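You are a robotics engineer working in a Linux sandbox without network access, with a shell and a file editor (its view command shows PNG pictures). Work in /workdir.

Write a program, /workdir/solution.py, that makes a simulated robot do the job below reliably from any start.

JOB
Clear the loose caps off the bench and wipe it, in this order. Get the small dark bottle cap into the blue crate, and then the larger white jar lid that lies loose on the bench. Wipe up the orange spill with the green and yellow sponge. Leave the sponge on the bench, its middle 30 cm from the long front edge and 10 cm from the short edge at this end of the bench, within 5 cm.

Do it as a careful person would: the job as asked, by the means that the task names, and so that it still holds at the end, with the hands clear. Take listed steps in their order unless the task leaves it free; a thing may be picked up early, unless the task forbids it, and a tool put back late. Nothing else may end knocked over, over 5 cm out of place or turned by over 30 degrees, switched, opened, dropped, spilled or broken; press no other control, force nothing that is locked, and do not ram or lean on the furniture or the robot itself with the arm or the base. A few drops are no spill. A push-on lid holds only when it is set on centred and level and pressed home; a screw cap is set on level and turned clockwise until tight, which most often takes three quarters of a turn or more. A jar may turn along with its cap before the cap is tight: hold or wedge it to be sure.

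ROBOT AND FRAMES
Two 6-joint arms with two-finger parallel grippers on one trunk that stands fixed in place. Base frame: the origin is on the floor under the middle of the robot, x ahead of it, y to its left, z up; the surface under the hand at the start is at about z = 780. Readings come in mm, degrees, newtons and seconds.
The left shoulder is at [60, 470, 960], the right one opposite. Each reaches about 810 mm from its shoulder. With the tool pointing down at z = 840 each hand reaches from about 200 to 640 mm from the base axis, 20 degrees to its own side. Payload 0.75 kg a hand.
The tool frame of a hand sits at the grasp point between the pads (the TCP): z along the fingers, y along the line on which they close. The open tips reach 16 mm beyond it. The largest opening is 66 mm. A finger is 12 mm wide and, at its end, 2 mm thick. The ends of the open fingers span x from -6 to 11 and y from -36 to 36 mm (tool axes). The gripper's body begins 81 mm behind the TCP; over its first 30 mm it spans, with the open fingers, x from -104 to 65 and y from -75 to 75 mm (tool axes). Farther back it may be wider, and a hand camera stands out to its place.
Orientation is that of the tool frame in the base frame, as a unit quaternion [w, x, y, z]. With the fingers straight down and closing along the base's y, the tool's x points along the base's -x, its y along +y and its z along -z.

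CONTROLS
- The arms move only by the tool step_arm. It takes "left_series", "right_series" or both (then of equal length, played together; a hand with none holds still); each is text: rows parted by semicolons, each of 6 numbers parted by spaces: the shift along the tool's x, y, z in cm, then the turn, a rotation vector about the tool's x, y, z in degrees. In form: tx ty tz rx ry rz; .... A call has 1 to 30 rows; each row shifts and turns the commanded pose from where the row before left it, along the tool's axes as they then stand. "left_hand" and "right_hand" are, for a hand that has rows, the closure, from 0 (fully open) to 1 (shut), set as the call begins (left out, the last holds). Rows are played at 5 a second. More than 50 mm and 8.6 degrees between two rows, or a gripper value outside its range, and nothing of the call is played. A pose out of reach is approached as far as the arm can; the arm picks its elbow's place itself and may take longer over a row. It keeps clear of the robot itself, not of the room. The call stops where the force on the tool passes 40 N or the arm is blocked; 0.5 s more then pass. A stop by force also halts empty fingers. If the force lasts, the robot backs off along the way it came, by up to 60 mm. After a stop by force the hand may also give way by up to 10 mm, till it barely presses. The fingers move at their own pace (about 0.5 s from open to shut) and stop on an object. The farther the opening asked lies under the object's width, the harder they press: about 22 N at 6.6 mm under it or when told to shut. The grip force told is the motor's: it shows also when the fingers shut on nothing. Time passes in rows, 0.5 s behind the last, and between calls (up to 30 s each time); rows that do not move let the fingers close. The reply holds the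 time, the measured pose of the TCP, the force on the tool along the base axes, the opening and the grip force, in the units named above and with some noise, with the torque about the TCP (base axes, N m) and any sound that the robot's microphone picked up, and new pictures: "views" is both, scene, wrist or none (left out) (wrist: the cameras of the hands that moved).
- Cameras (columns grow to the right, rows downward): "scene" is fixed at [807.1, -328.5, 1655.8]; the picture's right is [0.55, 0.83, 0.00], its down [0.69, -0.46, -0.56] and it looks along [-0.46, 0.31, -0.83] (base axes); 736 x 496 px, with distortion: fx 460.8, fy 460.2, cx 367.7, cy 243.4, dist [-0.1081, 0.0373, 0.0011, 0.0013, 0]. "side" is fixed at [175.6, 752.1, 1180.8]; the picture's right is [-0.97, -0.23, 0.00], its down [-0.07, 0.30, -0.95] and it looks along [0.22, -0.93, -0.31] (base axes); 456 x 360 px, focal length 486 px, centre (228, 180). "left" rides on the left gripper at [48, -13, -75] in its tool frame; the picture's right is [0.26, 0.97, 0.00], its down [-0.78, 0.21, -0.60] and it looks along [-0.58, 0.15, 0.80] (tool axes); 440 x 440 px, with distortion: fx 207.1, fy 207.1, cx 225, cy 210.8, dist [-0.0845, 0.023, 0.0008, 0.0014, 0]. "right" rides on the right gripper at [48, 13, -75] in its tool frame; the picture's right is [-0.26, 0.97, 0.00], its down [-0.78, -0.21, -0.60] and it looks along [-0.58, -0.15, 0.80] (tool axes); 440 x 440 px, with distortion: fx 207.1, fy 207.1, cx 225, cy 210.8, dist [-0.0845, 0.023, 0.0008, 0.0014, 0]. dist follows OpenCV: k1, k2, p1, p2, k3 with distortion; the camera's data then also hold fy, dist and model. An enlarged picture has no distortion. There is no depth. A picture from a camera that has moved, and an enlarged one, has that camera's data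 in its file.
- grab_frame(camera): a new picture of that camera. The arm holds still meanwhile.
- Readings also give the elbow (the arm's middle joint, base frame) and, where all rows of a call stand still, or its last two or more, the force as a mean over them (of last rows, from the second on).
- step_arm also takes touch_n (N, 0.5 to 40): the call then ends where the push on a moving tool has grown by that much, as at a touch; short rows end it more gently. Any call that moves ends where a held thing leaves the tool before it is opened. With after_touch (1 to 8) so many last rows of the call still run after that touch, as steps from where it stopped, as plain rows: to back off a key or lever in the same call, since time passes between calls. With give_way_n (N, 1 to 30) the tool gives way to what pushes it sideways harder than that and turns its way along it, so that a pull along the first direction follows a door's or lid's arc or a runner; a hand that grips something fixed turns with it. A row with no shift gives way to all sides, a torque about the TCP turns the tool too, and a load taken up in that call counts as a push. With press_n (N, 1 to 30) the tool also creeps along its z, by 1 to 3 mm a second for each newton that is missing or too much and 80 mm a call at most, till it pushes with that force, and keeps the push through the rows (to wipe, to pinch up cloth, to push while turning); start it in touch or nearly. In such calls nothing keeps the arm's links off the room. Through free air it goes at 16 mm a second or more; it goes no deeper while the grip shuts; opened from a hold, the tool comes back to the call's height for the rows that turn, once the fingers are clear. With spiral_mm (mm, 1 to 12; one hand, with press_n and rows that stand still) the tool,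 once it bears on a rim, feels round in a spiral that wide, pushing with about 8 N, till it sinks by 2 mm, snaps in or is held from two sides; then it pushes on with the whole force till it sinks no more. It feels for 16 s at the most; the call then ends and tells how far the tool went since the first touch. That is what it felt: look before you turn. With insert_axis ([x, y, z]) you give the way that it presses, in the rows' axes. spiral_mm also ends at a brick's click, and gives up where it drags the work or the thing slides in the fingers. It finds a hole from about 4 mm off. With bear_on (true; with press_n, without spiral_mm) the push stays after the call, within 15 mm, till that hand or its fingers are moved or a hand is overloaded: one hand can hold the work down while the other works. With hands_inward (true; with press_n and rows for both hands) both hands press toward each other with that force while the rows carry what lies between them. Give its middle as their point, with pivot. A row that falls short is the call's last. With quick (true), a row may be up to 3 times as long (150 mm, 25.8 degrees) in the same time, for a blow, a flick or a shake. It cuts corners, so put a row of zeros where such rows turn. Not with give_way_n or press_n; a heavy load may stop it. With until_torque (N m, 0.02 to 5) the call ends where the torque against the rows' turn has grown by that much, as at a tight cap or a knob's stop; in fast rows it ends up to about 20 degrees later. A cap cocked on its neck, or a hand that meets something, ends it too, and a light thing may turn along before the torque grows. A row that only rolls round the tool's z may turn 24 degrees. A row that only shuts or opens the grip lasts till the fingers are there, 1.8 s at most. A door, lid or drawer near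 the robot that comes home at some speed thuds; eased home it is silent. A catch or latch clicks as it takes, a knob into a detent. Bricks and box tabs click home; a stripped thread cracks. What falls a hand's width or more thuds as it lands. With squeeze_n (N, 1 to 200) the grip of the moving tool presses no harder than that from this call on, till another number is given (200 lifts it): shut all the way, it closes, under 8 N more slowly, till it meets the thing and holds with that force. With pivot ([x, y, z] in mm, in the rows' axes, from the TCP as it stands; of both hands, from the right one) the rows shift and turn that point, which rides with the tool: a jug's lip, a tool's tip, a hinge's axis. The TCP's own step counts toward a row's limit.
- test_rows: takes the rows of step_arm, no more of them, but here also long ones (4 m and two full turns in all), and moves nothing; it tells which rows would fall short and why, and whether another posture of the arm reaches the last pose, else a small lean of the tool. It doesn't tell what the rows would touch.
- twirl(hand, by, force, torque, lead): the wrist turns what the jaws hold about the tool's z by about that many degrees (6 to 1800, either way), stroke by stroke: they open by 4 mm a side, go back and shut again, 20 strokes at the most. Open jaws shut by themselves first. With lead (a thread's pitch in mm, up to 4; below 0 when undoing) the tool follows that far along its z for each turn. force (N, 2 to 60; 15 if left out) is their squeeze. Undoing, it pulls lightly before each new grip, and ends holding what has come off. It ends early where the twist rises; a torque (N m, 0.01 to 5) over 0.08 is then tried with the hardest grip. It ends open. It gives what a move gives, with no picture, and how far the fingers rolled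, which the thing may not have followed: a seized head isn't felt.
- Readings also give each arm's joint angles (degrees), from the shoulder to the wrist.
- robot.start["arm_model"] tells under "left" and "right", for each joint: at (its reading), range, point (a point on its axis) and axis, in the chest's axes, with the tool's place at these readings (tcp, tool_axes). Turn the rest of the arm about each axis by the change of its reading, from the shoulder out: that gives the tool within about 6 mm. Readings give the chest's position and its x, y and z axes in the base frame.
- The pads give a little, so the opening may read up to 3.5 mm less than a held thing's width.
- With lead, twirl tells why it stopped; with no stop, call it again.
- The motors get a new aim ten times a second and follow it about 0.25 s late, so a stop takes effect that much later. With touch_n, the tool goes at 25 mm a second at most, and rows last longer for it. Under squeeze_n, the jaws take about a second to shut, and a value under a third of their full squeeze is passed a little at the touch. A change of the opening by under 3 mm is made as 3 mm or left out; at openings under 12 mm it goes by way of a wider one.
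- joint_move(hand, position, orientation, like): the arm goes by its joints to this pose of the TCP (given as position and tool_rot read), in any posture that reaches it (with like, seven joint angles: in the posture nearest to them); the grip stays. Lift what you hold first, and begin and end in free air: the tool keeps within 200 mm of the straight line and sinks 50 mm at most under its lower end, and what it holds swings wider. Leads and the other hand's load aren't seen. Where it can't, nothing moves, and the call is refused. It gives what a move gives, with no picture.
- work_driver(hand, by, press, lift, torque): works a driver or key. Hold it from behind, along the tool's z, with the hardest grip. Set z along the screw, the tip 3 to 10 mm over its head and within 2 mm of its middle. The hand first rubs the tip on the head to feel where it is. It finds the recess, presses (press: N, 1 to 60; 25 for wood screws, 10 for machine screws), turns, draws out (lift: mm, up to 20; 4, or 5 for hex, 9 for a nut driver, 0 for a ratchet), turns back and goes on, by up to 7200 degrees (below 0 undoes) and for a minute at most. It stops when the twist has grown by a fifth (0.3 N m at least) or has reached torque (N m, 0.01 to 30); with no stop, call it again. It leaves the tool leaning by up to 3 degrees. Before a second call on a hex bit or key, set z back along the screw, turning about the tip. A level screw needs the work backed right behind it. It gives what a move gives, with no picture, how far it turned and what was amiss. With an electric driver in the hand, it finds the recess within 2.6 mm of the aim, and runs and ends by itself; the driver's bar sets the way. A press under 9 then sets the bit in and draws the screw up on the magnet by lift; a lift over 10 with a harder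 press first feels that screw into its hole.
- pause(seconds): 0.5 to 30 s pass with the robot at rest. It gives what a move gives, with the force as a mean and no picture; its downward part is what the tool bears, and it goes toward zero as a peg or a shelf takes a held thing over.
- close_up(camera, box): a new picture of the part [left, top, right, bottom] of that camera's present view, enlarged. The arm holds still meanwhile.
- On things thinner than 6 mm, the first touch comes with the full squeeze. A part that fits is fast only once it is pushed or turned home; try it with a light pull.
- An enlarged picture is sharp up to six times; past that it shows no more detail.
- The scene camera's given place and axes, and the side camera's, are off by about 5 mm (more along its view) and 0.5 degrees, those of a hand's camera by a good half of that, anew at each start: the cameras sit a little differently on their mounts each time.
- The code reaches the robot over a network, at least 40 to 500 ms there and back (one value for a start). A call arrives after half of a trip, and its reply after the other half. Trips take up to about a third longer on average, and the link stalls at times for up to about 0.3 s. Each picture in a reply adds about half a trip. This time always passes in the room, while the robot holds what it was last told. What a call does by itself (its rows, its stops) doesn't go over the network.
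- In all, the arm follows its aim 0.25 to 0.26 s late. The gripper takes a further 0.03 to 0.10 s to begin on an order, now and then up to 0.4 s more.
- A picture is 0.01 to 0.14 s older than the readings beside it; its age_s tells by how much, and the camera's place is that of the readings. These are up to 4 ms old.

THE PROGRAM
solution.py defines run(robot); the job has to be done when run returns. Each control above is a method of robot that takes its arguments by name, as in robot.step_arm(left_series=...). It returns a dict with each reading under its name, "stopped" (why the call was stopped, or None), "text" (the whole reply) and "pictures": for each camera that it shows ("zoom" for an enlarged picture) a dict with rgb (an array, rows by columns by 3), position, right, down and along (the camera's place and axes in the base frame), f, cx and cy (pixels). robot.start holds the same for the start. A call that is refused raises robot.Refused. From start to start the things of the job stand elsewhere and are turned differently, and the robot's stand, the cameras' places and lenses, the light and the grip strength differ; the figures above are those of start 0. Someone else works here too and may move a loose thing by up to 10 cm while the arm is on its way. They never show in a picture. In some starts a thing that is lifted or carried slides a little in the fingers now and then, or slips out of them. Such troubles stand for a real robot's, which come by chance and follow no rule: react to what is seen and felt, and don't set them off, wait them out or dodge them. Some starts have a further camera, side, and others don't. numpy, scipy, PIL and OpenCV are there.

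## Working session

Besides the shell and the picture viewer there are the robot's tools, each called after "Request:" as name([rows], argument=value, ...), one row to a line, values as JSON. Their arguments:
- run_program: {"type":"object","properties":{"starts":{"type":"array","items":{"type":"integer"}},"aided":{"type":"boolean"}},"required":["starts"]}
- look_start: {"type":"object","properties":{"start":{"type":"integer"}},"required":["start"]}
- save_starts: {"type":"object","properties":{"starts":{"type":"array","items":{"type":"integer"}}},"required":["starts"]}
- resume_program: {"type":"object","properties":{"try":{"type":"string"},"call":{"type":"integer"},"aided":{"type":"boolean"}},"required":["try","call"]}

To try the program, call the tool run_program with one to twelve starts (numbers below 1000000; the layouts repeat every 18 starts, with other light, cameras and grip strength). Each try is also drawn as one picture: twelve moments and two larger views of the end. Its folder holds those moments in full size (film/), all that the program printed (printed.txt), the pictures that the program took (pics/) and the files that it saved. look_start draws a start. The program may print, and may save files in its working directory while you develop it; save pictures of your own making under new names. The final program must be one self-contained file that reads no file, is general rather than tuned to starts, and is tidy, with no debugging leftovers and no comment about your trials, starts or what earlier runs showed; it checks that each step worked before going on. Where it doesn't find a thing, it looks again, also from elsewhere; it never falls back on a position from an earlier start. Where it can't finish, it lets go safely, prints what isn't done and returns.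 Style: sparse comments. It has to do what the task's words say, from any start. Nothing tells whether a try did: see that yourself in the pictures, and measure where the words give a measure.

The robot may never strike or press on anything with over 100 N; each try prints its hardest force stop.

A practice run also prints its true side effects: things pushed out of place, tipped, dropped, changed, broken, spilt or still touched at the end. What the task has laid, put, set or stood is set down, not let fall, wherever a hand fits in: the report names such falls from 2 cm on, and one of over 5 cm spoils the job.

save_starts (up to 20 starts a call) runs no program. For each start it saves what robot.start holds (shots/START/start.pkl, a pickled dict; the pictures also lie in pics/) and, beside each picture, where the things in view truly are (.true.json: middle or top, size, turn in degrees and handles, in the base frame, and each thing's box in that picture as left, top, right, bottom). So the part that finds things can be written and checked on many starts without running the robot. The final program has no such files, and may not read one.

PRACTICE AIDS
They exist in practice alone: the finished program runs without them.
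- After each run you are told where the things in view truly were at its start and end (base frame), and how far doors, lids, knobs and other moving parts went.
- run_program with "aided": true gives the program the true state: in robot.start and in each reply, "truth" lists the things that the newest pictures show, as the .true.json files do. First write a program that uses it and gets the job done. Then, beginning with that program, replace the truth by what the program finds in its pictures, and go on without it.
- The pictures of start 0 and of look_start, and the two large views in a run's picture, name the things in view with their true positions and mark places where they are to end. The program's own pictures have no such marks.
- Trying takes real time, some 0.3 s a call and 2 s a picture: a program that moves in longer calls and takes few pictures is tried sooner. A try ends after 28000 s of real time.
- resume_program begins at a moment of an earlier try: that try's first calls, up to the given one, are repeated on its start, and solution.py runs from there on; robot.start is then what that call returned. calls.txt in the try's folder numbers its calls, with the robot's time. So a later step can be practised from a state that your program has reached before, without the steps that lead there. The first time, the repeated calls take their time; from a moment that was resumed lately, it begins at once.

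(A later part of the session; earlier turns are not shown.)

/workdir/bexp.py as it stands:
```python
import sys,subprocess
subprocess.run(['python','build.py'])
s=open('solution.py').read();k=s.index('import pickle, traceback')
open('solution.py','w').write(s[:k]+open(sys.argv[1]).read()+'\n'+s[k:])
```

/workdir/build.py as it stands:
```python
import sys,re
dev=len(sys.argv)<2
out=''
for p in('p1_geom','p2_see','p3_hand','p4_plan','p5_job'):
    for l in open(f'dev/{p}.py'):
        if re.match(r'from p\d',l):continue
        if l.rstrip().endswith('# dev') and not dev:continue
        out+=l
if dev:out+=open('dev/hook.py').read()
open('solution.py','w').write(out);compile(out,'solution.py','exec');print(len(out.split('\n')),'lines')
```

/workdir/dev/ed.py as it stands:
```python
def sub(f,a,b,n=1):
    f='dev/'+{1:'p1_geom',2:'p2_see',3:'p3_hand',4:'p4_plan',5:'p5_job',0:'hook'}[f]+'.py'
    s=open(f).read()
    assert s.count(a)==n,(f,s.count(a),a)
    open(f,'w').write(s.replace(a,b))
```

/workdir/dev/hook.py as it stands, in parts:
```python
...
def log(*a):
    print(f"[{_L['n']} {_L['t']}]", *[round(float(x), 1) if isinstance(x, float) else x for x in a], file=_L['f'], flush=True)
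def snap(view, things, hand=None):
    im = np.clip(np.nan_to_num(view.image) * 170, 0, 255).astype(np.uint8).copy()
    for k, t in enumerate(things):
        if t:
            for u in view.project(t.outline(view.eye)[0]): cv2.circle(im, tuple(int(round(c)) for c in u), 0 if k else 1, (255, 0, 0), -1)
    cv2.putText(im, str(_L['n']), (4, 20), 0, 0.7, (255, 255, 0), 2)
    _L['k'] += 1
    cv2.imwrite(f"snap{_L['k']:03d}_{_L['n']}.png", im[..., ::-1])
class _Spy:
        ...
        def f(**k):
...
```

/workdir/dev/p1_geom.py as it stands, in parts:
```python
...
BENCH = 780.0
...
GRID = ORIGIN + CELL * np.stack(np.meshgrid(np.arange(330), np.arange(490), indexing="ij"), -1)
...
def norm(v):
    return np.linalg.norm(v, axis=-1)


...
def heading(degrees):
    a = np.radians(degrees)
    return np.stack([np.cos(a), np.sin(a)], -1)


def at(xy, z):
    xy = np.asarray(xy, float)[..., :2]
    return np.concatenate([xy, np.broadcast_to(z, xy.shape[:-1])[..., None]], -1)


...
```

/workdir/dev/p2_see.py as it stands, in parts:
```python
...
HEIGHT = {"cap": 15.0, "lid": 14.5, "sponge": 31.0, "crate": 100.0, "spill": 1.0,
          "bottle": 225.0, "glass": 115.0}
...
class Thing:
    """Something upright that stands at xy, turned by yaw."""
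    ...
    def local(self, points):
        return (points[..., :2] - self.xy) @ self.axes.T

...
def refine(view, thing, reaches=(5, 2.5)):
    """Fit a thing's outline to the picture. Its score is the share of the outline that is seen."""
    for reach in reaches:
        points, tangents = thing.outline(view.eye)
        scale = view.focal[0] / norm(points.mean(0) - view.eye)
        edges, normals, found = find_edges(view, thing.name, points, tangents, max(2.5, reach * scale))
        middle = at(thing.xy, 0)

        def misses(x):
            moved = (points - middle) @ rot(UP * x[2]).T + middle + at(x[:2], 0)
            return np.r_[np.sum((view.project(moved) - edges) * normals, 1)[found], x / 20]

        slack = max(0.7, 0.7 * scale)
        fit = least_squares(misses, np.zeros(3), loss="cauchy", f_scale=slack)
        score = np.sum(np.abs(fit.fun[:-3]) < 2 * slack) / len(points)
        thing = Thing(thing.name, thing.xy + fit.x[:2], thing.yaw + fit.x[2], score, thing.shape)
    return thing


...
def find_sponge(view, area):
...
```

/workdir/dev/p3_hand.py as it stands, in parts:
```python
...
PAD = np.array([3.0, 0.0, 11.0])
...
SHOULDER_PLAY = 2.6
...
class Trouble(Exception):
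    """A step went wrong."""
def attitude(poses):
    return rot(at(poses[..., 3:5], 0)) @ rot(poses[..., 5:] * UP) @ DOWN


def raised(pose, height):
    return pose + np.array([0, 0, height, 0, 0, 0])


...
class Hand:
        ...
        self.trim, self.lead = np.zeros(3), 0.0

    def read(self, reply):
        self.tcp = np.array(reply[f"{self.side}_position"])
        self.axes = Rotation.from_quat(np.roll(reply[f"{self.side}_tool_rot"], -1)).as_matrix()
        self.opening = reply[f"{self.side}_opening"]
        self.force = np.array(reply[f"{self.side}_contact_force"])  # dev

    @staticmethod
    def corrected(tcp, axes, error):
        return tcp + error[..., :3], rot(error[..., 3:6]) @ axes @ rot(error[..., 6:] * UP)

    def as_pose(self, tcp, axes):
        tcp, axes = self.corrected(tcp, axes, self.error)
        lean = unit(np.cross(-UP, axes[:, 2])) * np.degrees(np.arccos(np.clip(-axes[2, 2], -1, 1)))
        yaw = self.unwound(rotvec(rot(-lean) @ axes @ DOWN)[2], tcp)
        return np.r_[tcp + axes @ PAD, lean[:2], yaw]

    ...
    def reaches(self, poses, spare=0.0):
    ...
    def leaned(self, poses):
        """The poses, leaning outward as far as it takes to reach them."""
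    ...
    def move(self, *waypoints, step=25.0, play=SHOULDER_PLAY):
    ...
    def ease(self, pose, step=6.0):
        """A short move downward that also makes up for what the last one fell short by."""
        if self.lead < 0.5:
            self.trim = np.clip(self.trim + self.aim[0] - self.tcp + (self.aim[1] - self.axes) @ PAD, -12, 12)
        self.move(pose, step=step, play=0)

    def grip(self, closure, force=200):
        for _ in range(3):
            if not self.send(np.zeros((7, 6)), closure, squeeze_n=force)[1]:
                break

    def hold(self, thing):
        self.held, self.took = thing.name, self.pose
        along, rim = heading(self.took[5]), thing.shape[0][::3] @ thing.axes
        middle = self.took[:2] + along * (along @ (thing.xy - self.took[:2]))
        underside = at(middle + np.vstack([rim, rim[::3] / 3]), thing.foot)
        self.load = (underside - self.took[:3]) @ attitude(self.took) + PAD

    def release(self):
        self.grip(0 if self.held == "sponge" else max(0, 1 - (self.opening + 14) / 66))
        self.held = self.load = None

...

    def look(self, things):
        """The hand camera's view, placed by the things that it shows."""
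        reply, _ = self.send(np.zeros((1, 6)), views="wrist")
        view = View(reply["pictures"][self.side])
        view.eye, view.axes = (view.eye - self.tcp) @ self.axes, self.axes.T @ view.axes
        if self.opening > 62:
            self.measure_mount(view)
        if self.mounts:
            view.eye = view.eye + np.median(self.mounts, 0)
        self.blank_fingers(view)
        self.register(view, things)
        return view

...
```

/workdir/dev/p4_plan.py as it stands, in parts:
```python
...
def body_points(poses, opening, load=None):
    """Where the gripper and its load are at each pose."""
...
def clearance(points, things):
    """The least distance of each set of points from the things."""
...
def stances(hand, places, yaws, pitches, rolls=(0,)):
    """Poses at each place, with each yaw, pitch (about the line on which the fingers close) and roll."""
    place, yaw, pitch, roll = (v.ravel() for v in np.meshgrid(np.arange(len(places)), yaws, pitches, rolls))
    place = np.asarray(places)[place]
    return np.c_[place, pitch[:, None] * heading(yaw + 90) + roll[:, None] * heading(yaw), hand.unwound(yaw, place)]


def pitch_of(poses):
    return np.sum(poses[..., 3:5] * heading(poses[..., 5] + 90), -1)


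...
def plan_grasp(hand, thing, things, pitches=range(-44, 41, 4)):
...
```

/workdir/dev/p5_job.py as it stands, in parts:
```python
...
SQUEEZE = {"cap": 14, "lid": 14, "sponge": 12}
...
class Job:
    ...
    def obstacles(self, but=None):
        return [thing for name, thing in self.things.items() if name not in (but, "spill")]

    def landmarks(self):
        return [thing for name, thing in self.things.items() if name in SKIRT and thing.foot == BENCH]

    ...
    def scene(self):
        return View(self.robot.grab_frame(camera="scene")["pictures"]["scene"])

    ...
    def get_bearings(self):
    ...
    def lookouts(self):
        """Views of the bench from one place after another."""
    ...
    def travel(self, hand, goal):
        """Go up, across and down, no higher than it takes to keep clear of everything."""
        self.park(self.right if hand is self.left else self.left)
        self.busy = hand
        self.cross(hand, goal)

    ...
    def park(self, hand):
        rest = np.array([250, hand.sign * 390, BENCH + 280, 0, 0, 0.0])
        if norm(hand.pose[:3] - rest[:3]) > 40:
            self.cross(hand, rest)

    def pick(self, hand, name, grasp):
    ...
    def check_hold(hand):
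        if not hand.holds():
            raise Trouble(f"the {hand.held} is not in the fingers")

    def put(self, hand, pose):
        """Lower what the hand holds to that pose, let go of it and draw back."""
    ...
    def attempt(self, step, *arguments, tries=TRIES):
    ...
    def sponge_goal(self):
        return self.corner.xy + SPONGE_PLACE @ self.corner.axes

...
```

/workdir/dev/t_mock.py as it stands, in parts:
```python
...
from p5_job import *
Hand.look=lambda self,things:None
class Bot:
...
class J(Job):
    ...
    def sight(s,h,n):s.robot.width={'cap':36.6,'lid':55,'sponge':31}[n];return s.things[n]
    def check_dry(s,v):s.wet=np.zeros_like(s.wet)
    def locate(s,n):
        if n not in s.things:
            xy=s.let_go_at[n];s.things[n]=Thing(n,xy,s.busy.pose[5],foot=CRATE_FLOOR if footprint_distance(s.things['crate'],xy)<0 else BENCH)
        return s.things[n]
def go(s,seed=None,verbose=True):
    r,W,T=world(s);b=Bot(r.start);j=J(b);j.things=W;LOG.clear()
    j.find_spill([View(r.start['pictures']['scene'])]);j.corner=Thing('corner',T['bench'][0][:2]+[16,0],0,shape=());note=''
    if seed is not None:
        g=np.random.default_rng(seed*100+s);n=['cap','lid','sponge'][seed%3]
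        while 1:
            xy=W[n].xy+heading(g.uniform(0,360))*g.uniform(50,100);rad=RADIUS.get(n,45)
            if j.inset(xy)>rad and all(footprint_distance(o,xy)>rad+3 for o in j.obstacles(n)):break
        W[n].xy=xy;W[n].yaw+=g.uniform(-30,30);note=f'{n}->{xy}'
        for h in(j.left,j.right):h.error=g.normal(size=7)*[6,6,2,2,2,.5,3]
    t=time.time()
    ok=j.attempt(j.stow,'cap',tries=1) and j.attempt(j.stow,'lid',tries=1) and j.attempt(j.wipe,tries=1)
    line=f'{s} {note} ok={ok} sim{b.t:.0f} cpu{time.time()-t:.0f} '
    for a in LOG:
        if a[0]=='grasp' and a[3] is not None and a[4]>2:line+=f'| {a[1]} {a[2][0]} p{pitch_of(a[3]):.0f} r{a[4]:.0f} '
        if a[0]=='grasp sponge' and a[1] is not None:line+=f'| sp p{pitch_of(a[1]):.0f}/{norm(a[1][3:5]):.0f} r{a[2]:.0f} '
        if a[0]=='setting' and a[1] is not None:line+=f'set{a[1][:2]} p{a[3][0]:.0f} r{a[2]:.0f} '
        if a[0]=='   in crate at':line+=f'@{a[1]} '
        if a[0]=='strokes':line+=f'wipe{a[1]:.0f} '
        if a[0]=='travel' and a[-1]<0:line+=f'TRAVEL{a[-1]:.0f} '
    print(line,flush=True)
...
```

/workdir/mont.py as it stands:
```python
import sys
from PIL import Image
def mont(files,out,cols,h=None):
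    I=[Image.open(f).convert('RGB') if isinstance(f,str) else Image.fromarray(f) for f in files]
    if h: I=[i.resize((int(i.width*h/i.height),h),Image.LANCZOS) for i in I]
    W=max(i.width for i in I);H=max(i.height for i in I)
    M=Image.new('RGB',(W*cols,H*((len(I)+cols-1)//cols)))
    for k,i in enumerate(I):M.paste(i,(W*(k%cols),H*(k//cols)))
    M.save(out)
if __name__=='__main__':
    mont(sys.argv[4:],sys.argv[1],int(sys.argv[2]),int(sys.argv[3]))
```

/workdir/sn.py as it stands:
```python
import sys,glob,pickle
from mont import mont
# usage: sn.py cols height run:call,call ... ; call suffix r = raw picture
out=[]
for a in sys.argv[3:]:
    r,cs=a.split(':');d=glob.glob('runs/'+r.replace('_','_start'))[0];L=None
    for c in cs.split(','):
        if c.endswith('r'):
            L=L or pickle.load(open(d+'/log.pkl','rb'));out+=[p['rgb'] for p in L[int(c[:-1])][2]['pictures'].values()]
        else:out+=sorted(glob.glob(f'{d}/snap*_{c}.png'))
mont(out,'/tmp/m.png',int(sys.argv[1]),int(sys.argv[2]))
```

View /tmp/m.png

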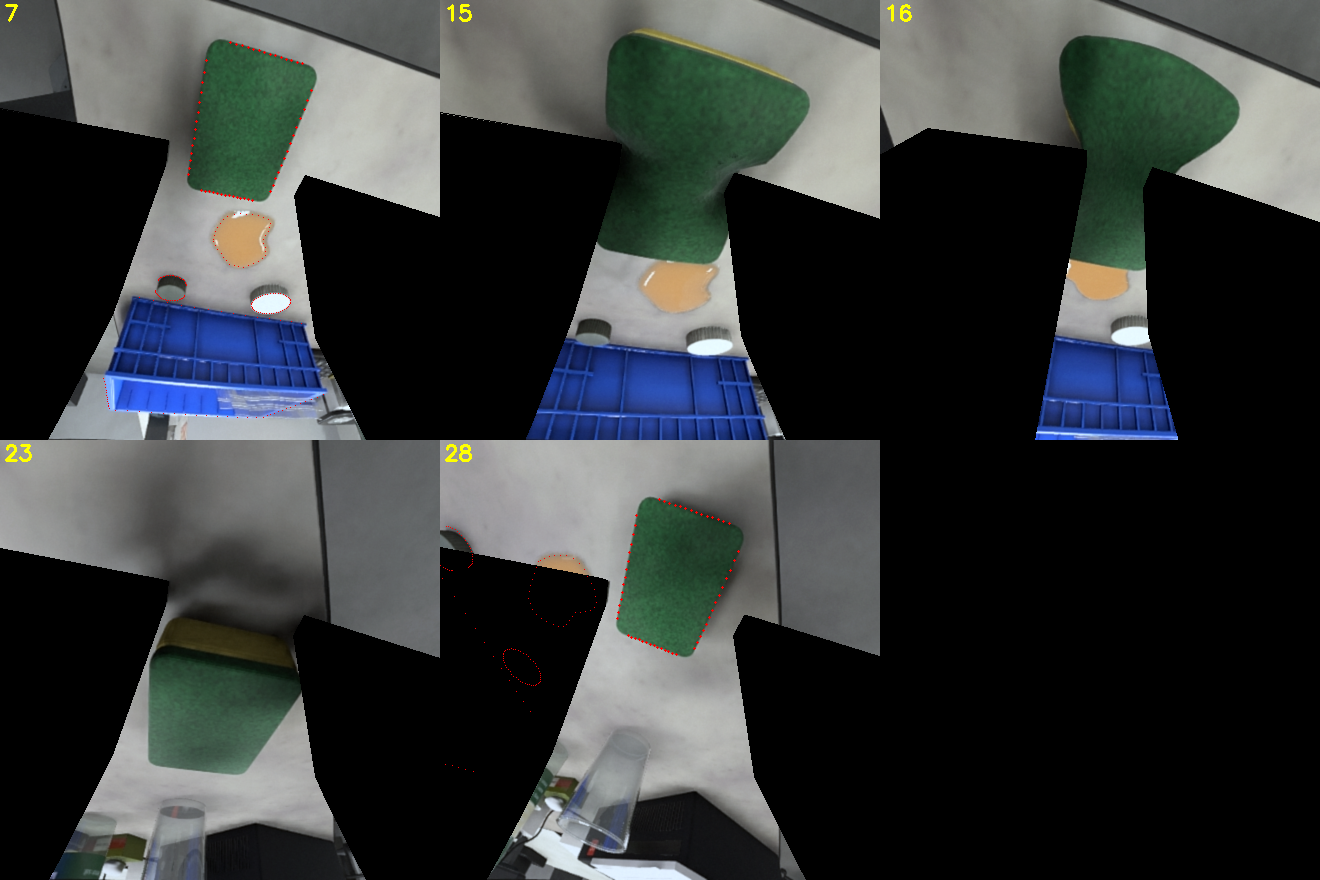

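```bash
cd /workdir && cat > /tmp/e.py <<'E'
import sys;sys.path.insert(0,'dev')
from ed import sub
sub(4,'''def choose(hand, poses, things, opening, load=None, cost=0.0):
    """The pose that has ample room at the least cost, and the room that it has."""
    roll = np.sum(poses[:, 3:5] * heading(poses[:, 5]), 1)
    cost = cost + np.abs(roll) + 0.01 * np.abs(poses[:, 5] - hand.pose[5])
    usable = hand.reaches(poses, 3) & hand.reaches(hand.leaned(raised(poses, 170)))
    if not usable.any():
        return None, -np.inf
    poses, cost = poses[usable], cost[usable]
    room = np.concatenate([clearance(body_points(poses[k:k + 500], opening, load), things)
                           for k in range(0, len(poses), 500)])
    best''','''def room_at(poses, things, opening, load=None):
    return np.concatenate([clearance(body_points(poses[k:k + 500], opening, load), things)
                           for k in range(0, len(poses), 500)])


def choose(hand, poses, things, opening, cost):
    """The pose that has ample room at the least cost, and the room that it has."""
    roll = np.sum(poses[:, 3:5] * heading(poses[:, 5]), 1)
    cost = cost + np.abs(roll) + 0.01 * np.abs(poses[:, 5] - hand.pose[5])
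    usable = hand.reaches(poses, 3) & hand.reaches(hand.leaned(raised(poses, 170)))
    if hand.held == "sponge":
        usable &= hand.reaches(way_out(poses), 3)
    if not usable.any():
        return None, -np.inf
    poses, cost = poses[usable], cost[usable]
    room = room_at(poses, things, opening, hand.load)
    if hand.held == "sponge":
        room = np.minimum(room, room_at(way_out(poses), things, opening))
    best''')
sub(4,"choose(hand, poses, things, 66, cost=0.2","choose(hand, poses, things, 66, 0.2")
sub(4,"choose(hand, poses, things, opening, hand.load, cost)","choose(hand, poses, things, opening, cost)")
sub(4,"[(-9, 0, 16), (-9, 9, 16), (3, 9, 16), (6, 7, 10), (11, 6, 0), (12, above, 0)]","[(-9, 0, 16), (-9, 7, 16), (3, 7, 16), (7, 7, 8), (11, 7, 0), (12, above, 0)]")
sub(4,'''def plan_setting(hand''','''def way_out(poses):
    """The sponge clings to open fingers that rise, so they first slide off its end to here."""
    return np.concatenate([at(poses[..., :2] - 72 * heading(poses[..., 5]), BENCH + 10), poses[..., 3:]], -1)


def plan_setting(hand''')
sub(4,'''    poses[:, 2] -= np.min(attitude(poses)[:, 2] @ (hand.load - PAD).T, 1)
    spot = np.argmin(norm(poses[:, None, :2] - spots), 1)
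''','''    spot = np.argmin(norm(poses[:, None, :2] - spots), 1)
    underside = (hand.load - PAD) @ attitude(poses).transpose(0, 2, 1)
    poses[:, :3] -= at(underside.max(1) + underside.min(1), 2 * underside[..., 2].min(1)) / 2
''')
sub(5,'''        for hand, x, y in [(self.right, 440, -60), (self.left, 480, 100), (None, 0, 0), (self.right, 520, -220),
                           (self.left, 560, 20), (self.right, 400, -240), (self.right, 460, -400)]:
            if hand:
                self.travel(hand, stances(hand, [(x, y, BENCH + 270)], [-30 * hand.sign], [20])[0])
                yield hand.look(self.landmarks())
            else:
                self.park(self.busy)
                yield self.scene()
''','''        for hand, x, y, yaw in [(self.right, 300, -180, 20), (self.left, 280, 130, -10), (None, 0, 0, 0),
                                (self.right, 420, -310, 90), (self.right, 500, -180, 160),
                                (self.left, 480, 220, -80), (self.left, 500, 100, -160)]:
            if hand:
                self.travel(hand, stances(hand, [(x, y, BENCH + 280)], [yaw], [0])[0])
                yield hand.look(self.landmarks())
            else:
                self.park(self.busy)
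                yield self.scene()
''')
sub(5,'''        for grasp in way[1:]:
            hand.ease(grasp, step=3)
        if hand.pose[2] > grasp[2] + 2:
            hand.ease(grasp)
        if hand.pose[2] > grasp[2] + 5:
            raise Trouble(f"the fingers don't get down beside the {name}")
        hand.grip(1, SQUEEZE[name])
        log("   gripped", hand.opening, hand.pose - grasp, hand.force)  # dev
        del self.things[name]
        hand.hold(seen)
        self.check_hold(hand)
        hand.move(raised(grasp, 25), step=6)
        self.check_hold(hand)
''','''        del self.things[name]
        grasp = way[-1]
        hand.ease(way[1], step=3)
        if name == "sponge":
            hand.move(*way[2:-1], step=3, play=0)
            seen = self.sponge_between_fingers(hand)
        hand.ease(grasp, step=3)
        if hand.pose[2] > grasp[2] + HEIGHT[name] / 7:
            hand.ease(grasp)
        if hand.pose[2] > grasp[2] + HEIGHT[name] / 3:
            raise Trouble(f"the fingers don't get down beside the {name}")
        self.take(hand, seen)
        log("   gripped", hand.opening, hand.pose - grasp, hand.force)  # dev
        hand.move(raised(grasp, 25), step=6)
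        self.check_hold(hand)

    def sponge_between_fingers(self, hand):
        view = hand.look(self.landmarks())
        seen = refine(view, Thing("sponge", hand.pose[:2], hand.pose[5]), (9, 5, 2.5))
        log("   between", seen.local(hand.pose), round(seen.yaw - hand.pose[5], 1), round(seen.score, 2))  # dev
        snap(view, [seen])  # dev
        if seen.score < 0.45 or abs(seen.local(hand.pose)[1]) > 6:
            raise Trouble("a finger has caught on the sponge")
        return seen

    def take(self, hand, thing):
        hand.grip(1, SQUEEZE[thing.name])
        hand.hold(thing)
        self.check_hold(hand)
''')
sub(5,'''        self.let_go_at[hand.held] = hand.pose[:2]
        hand.release()
        hand.move(raised(pose, 30), step=5)
''','''        name = hand.held
        self.let_go_at[name] = hand.pose[:2]
        hand.release()
        if name == "sponge":
            pose = way_out(pose)
            hand.move(pose, step=6, play=SHOULDER_PLAY / 2)
            view = hand.look(self.landmarks())
            sponge = find_sponge(view, norm(GRID - pose[:2]) < 140)
            log("   out", sponge and (sponge.local(hand.pose), round(sponge.score, 2)))  # dev
            snap(view, [sponge])  # dev
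            if sponge and norm(sponge.xy - hand.pose[:2]) < 42:
                self.take(hand, sponge)
                raise Trouble("the sponge clings to the fingers")
        hand.move(raised(pose, 30), step=5)
''')
sub(5,'''            self.check_dry(hand.look(self.landmarks()))
            self.put(hand, pose)
            self.locate("sponge")
        self.travel(hand, stances(hand, [at(GRID[self.spilt].mean(0) + (70, 0), BENCH + 200)], [0], [20])[0])
        self.check_dry(hand.look(self.landmarks()))
''','''            self.check_dry(hand)
            self.put(hand, pose)
            self.locate("sponge")
        self.park(self.busy)
        self.check_dry(hand)
''')
sub(5,"def check_dry(self, hand_view):","def check_dry(self, hand):")
sub(5,"for view in (close_up, hand_view):","for view in (close_up, hand.look(self.landmarks())):")
E
python /tmp/e.py && python - <<'E'
s=open('dev/t_mock.py').read()
s=s.replace("    def check_dry(s,v)","    def sponge_between_fingers(s,h):return Thing('sponge',h.pose[:2],h.pose[5])\n    def check_dry(s,v)")
s=s.replace("Hand.look=lambda","import p5_job;p5_job.find_sponge=lambda *a:None\nHand.look=lambda")
s=s.replace("line+=f'set{a[1][:2]} p","line+=f'set{a[1][:2]} y{a[1][5]:.0f} p")
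s=s.replace("    line=f'{s} {note}","    if seed is None:\n        j.scene=lambda:None;list(j.lookouts())\n    line=f'{s} {note}")
open('dev/t_mock.py','w').write(s)
E
time python dev/t_mock.py
```

```text
0  ok=True sim298 cpu3 | cap r p-8 r28 set[ 365. -276.] y-98 p0 r14 @[-48. -61.] | lid r p-32 r14 | lid l p-24 r30 set[422. -16.] y-30 p-24 r28 | lid r p-20 r26 set[ 334. -210.] y172 p-12 r21 @[-89.   0.] | sp p0/0 r99 wipe28 set[550. 171.] y-100 p-3 r26 
1  ok=True sim297 cpu3 | cap r p-8 r26 set[ 369. -265.] y-99 p0 r14 @[-48. -61.] | lid r p-32 r13 | lid l p-24 r30 set[450.  -2.] y-45 p-24 r37 | lid r p-20 r24 set[ 338. -198.] y171 p-12 r21 @[-89.  -0.] | sp p0/0 r99 wipe28 set[550. 171.] y-100 p-3 r26 
2  ok=True sim296 cpu2 | cap r p-4 r20 set[ 428. -249.] y-96 p0 r12 @[-48. -61.] | lid l p-32 r24 set[408.  40.] y-30 p-32 r42 | lid r p-12 r26 set[ 394. -184.] y174 p-12 r20 @[-88.  -0.] | sp p0/0 r99 wipe24 set[597. 170.] y-10 p-12 r36 
3  ok=True sim282 cpu3 | cap r p-8 r29 set[ 469. -153.] y91 p0 r14 @[-48. -61.] | lid r p-32 r13 | lid l p-24 r35 set[422. -30.] y-45 p-24 r32 | lid r p-8 r27 set[ 510. -214.] y1 p-6 r22 @[-88.  -0.] | sp p0/0 r99 wipe28 set[550. 170.] y0 p0 r25 
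4  ok=True sim236 cpu2 | cap r p-8 r26 set[ 453. -216.] y75 p0 r14 @[-48. -61.] | lid r p-4 r26 set[ 476. -285.] y-15 p-6 r21 @[-88.  -0.] | sp p0/0 r99 wipe23 set[547. 120.] y10 p-9 r29 
5  ok=True sim295 cpu3 | cap r p-8 r27 set[ 364. -274.] y-99 p0 r14 @[-48. -61.] | lid r p-32 r12 | lid l p-24 r28 set[408. -16.] y-45 p-24 r27 | lid r p-20 r27 set[ 333. -207.] y171 p-12 r21 @[-89.   0.] | sp p0/0 r99 wipe28 set[550. 170.] y0 p-0 r25 
6  ok=True sim297 cpu2 | cap r p-8 r28 set[ 434. -285.] y-90 p0 r14 @[-48. -61.] | lid l p-32 r33 set[450. -16.] y-30 p-32 r44 | lid r p-20 r28 set[ 393. -224.] y180 p-12 r21 @[-89.   0.] | sp p0/0 r99 wipe23 set[600. 173.] y-50 p-12 r30 
7  ok=True sim251 cpu2 | cap r p-8 r26 set[ 368. -316.] y-99 p0 r14 @[-48. -61.] | lid r p-32 r17 set[ 336. -249.] y171 p-12 r23 @[-91.   0.] | sp p0/0 r78 wipe24 set[547. 120.] y10 p-9 r29 
8  ok=True sim291 cpu3 | cap r p-8 r27 set[ 349. -272.] y-99 p0 r14 @[-48. -61.] | lid r p-24 r9 | lid l p-24 r33 set[464.  12.] y-45 p-24 r61 | lid r p-16 r28 set[ 319. -205.] y171 p-12 r21 @[-89.  -0.] | sp p0/0 r65 wipe28 set[550. 170.] y0 p-0 r25 
9  ok=True sim306 cpu3 | cap r p-8 r26 set[ 361. -261.] y-84 p0 r14 @[-48. -61.] | lid l p-36 r28 set[380.  12.] y-75 p-36 r27 | lid r p-16 r29 set[ 314. -204.] y186 p-12 r21 @[-89.   0.] | sp p0/0 r99 wipe25 set[550. 171.] y-100 p-3 r26 
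10  ok=True sim291 cpu3 | cap r p-16 r17 set[ 418. -191.] y189 p-24 r14 @[-17.  15.] | lid r p-32 r6 | lid l p-12 r26 TRAVEL-4 set[380.  54.] y-75 p-12 r43 | lid r p-12 r29 set[ 483. -183.] y-6 p-6 r23 @[-81.   0.] | sp p0/0 r99 wipe29 set[550. 220.] y0 p0 r25 
11  ok=True sim291 cpu3 | cap r p-8 r26 set[ 364. -258.] y-99 p0 r14 @[-48. -61.] | lid r p-32 r7 | lid l p24 r28 set[394.  12.] y105 p24 r65 | lid r p-4 r27 set[ 335. -192.] y171 p-6 r21 @[-88.   0.] | sp p0/0 r79 wipe28 set[550. 170.] y0 p0 r25 
12  ok=True sim281 cpu3 | cap r p0 r16 set[436. -77.] y90 p0 r11 @[-48. -60.] | lid l p-16 r27 set[338.  82.] y-75 p-16 r49 | lid r p-12 r25 set[ 477. -137.] y0 p-12 r20 @[-88.   0.] | sp p0/0 r99 wipe26 set[550. 221.] y-100 p-3 r26 
13  ok=True sim331 cpu2 | cap r p-32 r11 | cap l p-8 r27 set[394.  68.] y-45 p-8 r37 | cap r p-16 r25 set[ 462. -134.] y159 p-18 r13 @[-32. -15.] | lid l p-24 r32 set[394.  68.] y-60 p-24 r72 | lid r p-16 r25 set[ 519. -140.] y9 p-12 r17 @[-89.  -0.] | sp p0/0 r99 wipe28 set[599. 220.] y0 p-6 r35 
14  ok=True sim284 cpu3 | cap r p0 r16 set[445. -70.] y95 p0 r11 @[-48. -60.] | lid l p-16 r30 set[338.  82.] y-75 p-16 r51 | lid r p-12 r26 set[ 490. -126.] y5 p-12 r20 @[-88.  -0.] | sp p0/0 r99 wipe28 set[550. 220.] y0 p0 r25 
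15  ok=True sim289 cpu3 | cap r p0 r16 set[ 363. -217.] y-99 p0 r11 @[-48. -60.] | lid l p12 r26 set[366.  68.] y105 p12 r58 | lid r p-12 r28 set[ 332. -152.] y171 p-12 r20 @[-88.  -0.] | sp p0/0 r76 wipe28 set[550. 220.] y0 p0 r25 
16  ok=True sim302 cpu3 | cap r p-8 r24 set[ 358. -248.] y-95 p0 r14 @[-48. -61.] | lid l p28 r30 set[380. -16.] y75 p28 r28 | lid r p-8 r25 set[ 324. -183.] y175 p-6 r22 @[-88.   0.] | sp p0/0 r99 wipe27 set[550. 170.] y0 p0 r25 
17  ok=True sim235 cpu2 | cap r p-8 r29 set[ 427. -164.] y83 p0 r14 @[-48. -61.] | lid r p-24 r26 set[ 460. -230.] y-7 p-12 r22 @[-90.   0.] | sp p0/0 r99 wipe28 set[550. 170.] y0 p-0 r25 
real	0m53.095s
user	0m52.627s
sys	0m1.141s
```

```bash
cd /workdir && cat > dev/exp4.py <<'E'

def run(robot):
    job = Job(robot); job.get_bearings(); hand = job.left
    def cycle(yaw, xy):
        if not hand.held:
            sponge = job.locate('sponge')
            grasp, room = plan_grasp(hand, sponge, job.obstacles('sponge'))
            n = len(robot.calls)
            try: job.pick(hand, 'sponge', grasp)
            finally: log('  T tops', [t['top_z'] for c in robot.calls[n:] for t in c[2]['truth'] if t['name'] == 'sponge'][-8:])
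        p = plan_setting(hand, np.array([xy]), BENCH, yaw, pitch_of(hand.took) + np.arange(-24, 25, 3), job.obstacles())
        job.travel(hand, raised(p, 25)); job.put(hand, p)
    g = job.sponge_goal()
    for k, (yaw, xy) in enumerate([([-35], g + (-120, 20)), ([55], g + (-120, 20)), (range(0, 360, 10), g), ([-100], g + (-100, 20)), (range(0, 360, 10), g)]):
        log('CYCLE', k)
        job.attempt(cycle, yaw, xy, tries=3)
E
python bexp.py dev/exp4.py
```

```text
1332 lines
```

Request:
run_program(starts=[30,24], aided=true)

```text
start 30: the program ran to its end; ended at 268 s after 133 calls; force stops 0; side effects: none; picture: runs/010_start30/film.png
truly, at the start (base frame, mm): lid middle [350.0, 30.0, 788.0], turned -90.0 degrees; sample crate middle [372.0, -132.0, 830.0], turned 90.0 degrees; lid middle [490.0, 30.0, 787.0], turned -90.0 degrees; sponge middle [425.0, 282.0, 796.0]; lab bench middle [727.0, -1565.0, 390.0], turned -90.0 degrees; sample bag middle [285.0, -113.0, 842.0], turned 180.0 degrees; sample bag middle [297.0, -90.0, 836.0], turned 180.0 degrees; sample bag middle [297.0, -148.0, 845.0], turned 180.0 degrees; sample bag middle [291.0, -125.0, 837.0], turned 180.0 degrees; sample bag middle [285.0, -162.0, 841.0], turned 180.0 degrees; sample bag middle [291.0, -184.0, 848.0], turned 180.0 degrees; sample bag middle [297.0, -198.0, 845.0], turned 180.0 degrees; drinking glass middle [639.0, 121.0, 838.0], turned -90.0 degrees; drink bottle middle [644.0, -19.0, 892.0], turned 123.0 degrees
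truly, at the end (base frame, mm): lid middle [350.0, 30.0, 788.0], turned -90.0 degrees; sample crate middle [372.0, -132.0, 830.0], turned 90.0 degrees; lid middle [490.0, 30.0, 787.0], turned -90.0 degrees; sponge middle [546.0, 226.0, 796.0]; lab bench middle [727.0, -1565.0, 390.0], turned -90.0 degrees; drinking glass middle [639.0, 121.0, 838.0], turned -90.0 degrees; sample bag middle [338.0, -442.0, 783.0], turned 2.0 degrees; drink bottle middle [644.0, -19.0, 892.0], turned 123.0 degrees; sample bag middle [297.0, -198.0, 845.0], turned 180.0 degrees; sample bag middle [382.0, -488.0, 790.0], turned -6.0 degrees; sample bag middle [291.0, -184.0, 848.0], turned 180.0 degrees; sample bag middle [411.0, -445.0, 783.0], turned 2.0 degrees; sample bag middle [285.0, -162.0, 841.0], turned 180.0 degrees; sample bag middle [297.0, -148.0, 845.0], turned 180.0 degrees; sample bag middle [291.0, -125.0, 837.0], turned 180.0 degrees; log pad middle [909.0, 169.0, 882.0], turned -59.0 degrees

start 24: the program ran to its end; ended at 284 s after 132 calls; force stops 0; side effects: none; picture: runs/010_start24/film.png
truly, at the start (base frame, mm): lid middle [400.0, -20.0, 788.0], turned -90.0 degrees; sample crate middle [475.0, -219.0, 830.0], turned -90.0 degrees; lid middle [540.0, -20.0, 787.0], turned -90.0 degrees; sponge middle [480.0, 228.0, 796.0]; lab bench middle [777.0, -1615.0, 390.0], turned -90.0 degrees; sample bag middle [550.0, -153.0, 845.0], turned 0.0 degrees; sample bag middle [556.0, -167.0, 848.0], turned 0.0 degrees; sample bag middle [550.0, -203.0, 845.0], turned 0.0 degrees; sample bag middle [562.0, -189.0, 841.0], turned 0.0 degrees; sample bag middle [556.0, -226.0, 837.0], turned 0.0 degrees; sample bag middle [562.0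, -238.0, 842.0], turned 0.0 degrees; sample bag middle [550.0, -261.0, 836.0], turned 0.0 degrees
truly, at the end (base frame, mm): lid middle [400.0, -20.0, 788.0], turned -90.0 degrees; sample crate middle [475.0, -219.0, 830.0], turned -90.0 degrees; lid middle [540.0, -20.0, 787.0], turned -90.0 degrees; sponge middle [602.0, 164.0, 796.0]; lab bench middle [777.0, -1615.0, 390.0], turned -90.0 degrees; drinking glass middle [689.0, 71.0, 838.0], turned -90.0 degrees; sample bag middle [388.0, -492.0, 783.0], turned 2.0 degrees; sample bag middle [432.0, -538.0, 790.0], turned -6.0 degrees; sample bag middle [461.0, -495.0, 783.0], turned 2.0 degrees; sample bag middle [550.0, -153.0, 845.0], turned 0.0 degrees; drink bottle middle [756.0, -112.0, 892.0], turned 97.0 degrees; sample bag middle [556.0, -167.0, 848.0], turned 0.0 degrees; sample bag middle [550.0, -261.0, 836.0], turned 0.0 degrees; sample bag middle [562.0, -189.0, 841.0], turned 0.0 degrees; log pad middle [959.0, 119.0, 882.0], turned -59.0 degrees; sample bag middle [562.0, -238.0, 842.0], turned 0.0 degrees
```

```bash
cd /workdir && grep -hE "  T |TEXT|TROUBLE|between|  out|gripped|real|Trace" runs/010*/out.txt | cut -c1-150
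```

```text
[16 37.4]    between [-4.3  0.9] -4.1 0.7
[18 44.6]    gripped 36.5 [ 0.6 -0.3 -0.4 -0.4  0.1 -0.1] [-5.5  3.6  4.5]
[19 47.4]   T tops [812.0, 812.0, 812.0, 812.0, 812.0, 812.0, 813.0, 840.0]
[26 61.9]    out (array([72.8, -0.6]), 0.61)
[42 89.7]    between [-2.4  0.7] -2.8 0.8
[44 96.8]    gripped 36.3 [ 0.5  0.7  1.3 -0.4 -0.1 -0.3] [-11.1   7.4   2.9]
[45 99.2]   T tops [812.0, 812.0, 812.0, 812.0, 812.0, 812.0, 812.0, 836.0]
[52 115.4]    out (array([-71.5,  -1. ]), 0.91)
[68 143.6]    between [ 0.7 -0.3] 0.1 0.7
[70 151.0]    gripped 35.1 [ 1.6 -2.1  2.2 -0.5 -0.2  0.1] [-5.2  3.2  3.8]
[71 153.0]   T tops [812.0, 812.0, 812.0, 812.0, 812.0, 812.0, 813.0, 837.0]
[78 168.8]    out (array([72.1,  1.2]), 0.86)
[94 196.6]    between [-0.9 -0.4] 2.1 0.8
[96 204.9]    gripped 30.0 [ 2.4 -1.1  4.4 -0.4 -0.3  0. ] [-9.8  6.2  3.2]
[97 206.8]   T tops [812.0, 812.0, 812.0, 812.0, 812.0, 812.0, 814.0, 833.0]
[104 224.9]    out None
[120 253.4]    between [-1.8  0.8] -1.6 0.8
[122 261.1]    gripped 33.8 [ 2.7 -0.   2.6 -0.6  0.  -0.1] [ 2.6 -1.7  6.4]
[123 263.5]   T tops [812.0, 812.0, 812.0, 812.0, 812.0, 813.0, 813.0, 836.0]
[130 279.2]    out (array([70.7, -1.7]), 0.86)
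[132 283.6] real 590.3
[16 34.4]    between [-4.5 -0.6] 3.2 0.8
[18 41.8]    gripped 35.8 [ 1.1 -1.8  1.2 -0.3 -0.7 -0.1] [-2.1  2.   5.1]
[19 44.2]   T tops [812.0, 812.0, 812.0, 812.0, 812.0, 812.0, 812.0, 839.0]
[26 57.5]    out (array([72.5,  0.6]), 0.75)
[42 84.6]    between [-1.1  1.2] -1.5 0.5
[45 93.4]    gripped 34.3 [ 1.6 -0.3 -0.1 -0.4 -0.7 -0.1] [-5.8  3.1  5. ]
[46 95.2]   T tops [812.0, 812.0, 812.0, 812.0, 812.0, 812.0, 812.0, 835.0]
[53 110.5]    out (array([-63.8,   0.5]), 0.55)
[69 137.8]    between [-0.5 -0.4] 1.9 0.8
[71 145.1]    gripped 35.0 [ 1.2 -2.9  1.5 -0.3 -0.6 -0. ] [-8.5  5.3  3. ]
[72 147.6]   T tops [812.0, 812.0, 812.0, 812.0, 812.0, 812.0, 813.0, 839.0]
[79 161.9]    out (array([66.2,  2.4]), 0.84)
[95 188.7]    between [-1.2 -0.3] 2.5 0.6
[97 195.6]    gripped 37.0 [-0.1 -0.6  0.9 -0.2 -0.3 -0. ] [-8.3  7.1  4.6]
[98 197.5]   T tops [812.0, 812.0, 812.0, 812.0, 812.0, 812.0, 813.0, 832.0]
[105 213.5]    out (array([68.4, -3.6]), 0.59)
[121 240.4]    between [4.3 0.5] 2.6 0.6
[123 248.3]    gripped 35.8 [ 2.4  0.5  0.5 -0.1 -0.4 -0.3] [-0.6 -0.6  4.5]
[124 250.7]   T tops [812.0, 812.0, 812.0, 812.0, 812.0, 812.0, 813.0, 838.0]
[131 263.6]    out (array([54.3, -2.2]), 0.61)
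[133 267.9] real 565.2
```

```bash
cd /workdir && python sn.py 3 400 010_30:42,95,131,53 010_24:104,26
```

```text
(no output)
```

View /tmp/m.png

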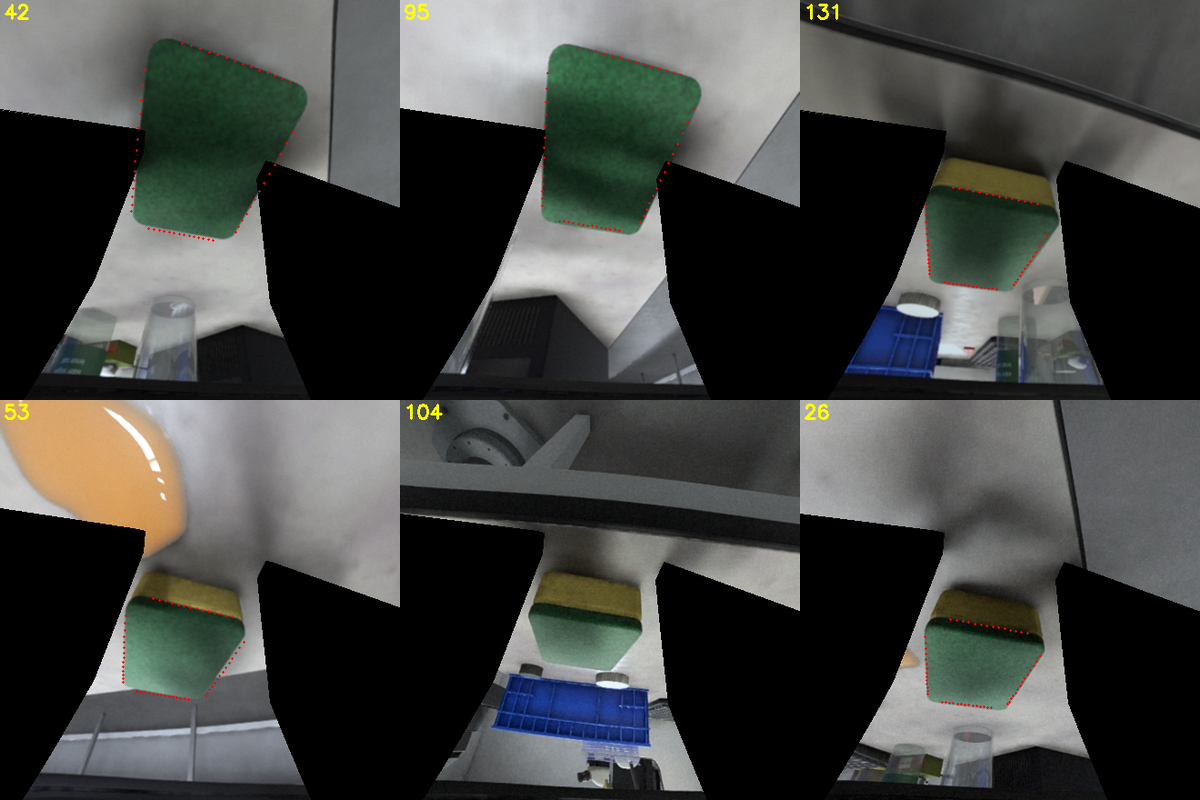

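```bash
cd /workdir && cat > /tmp/e.py <<'E'
import sys;sys.path.insert(0,'dev')
from ed import sub
sub(2,"thing.yaw + fit.x[2], score, thing.shape)","thing.yaw + fit.x[2], score, thing.shape, thing.foot)")
sub(5,'''        view = hand.look(self.landmarks())
        seen = refine(view, Thing("sponge", hand.pose[:2], hand.pose[5]), (9, 5, 2.5))
''','''        view = hand.look()
        fits = [refine(view, Thing("sponge", hand.pose[:2], hand.pose[5], foot=BENCH + z), (9, 5, 2.5)) for z in range(-6, 7, 3)]
        seen = max(fits, key=lambda fit: fit.score)
''')
sub(5,'''round(seen.yaw - hand.pose[5], 1), round(seen.score, 2))''','''round(seen.yaw - hand.pose[5], 1), [round(f.score, 2) for f in fits])''')
sub(5,'''        if seen.score < 0.45 or abs(seen.local(hand.pose)[1]) > 6:
            raise Trouble("a finger has caught on the sponge")
        return seen
''','''        if seen.score < 0.55 or abs(seen.local(hand.pose)[1]) > 6:
            raise Trouble("a finger has caught on the sponge")
        return Thing("sponge", seen.xy, hand.pose[5])
''')
sub(5,'''    def sponge_between_fingers(self, hand):''','''    @staticmethod
    def sponge_between_fingers(hand):''')
sub(5,'''            view = hand.look(self.landmarks())
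            sponge = find_sponge''','''            view = hand.look()
            sponge = find_sponge''')
sub(3,"def look(self, things):","def look(self, things=()):")
E
python /tmp/e.py && python build.py
```

```text
1334 lines
```

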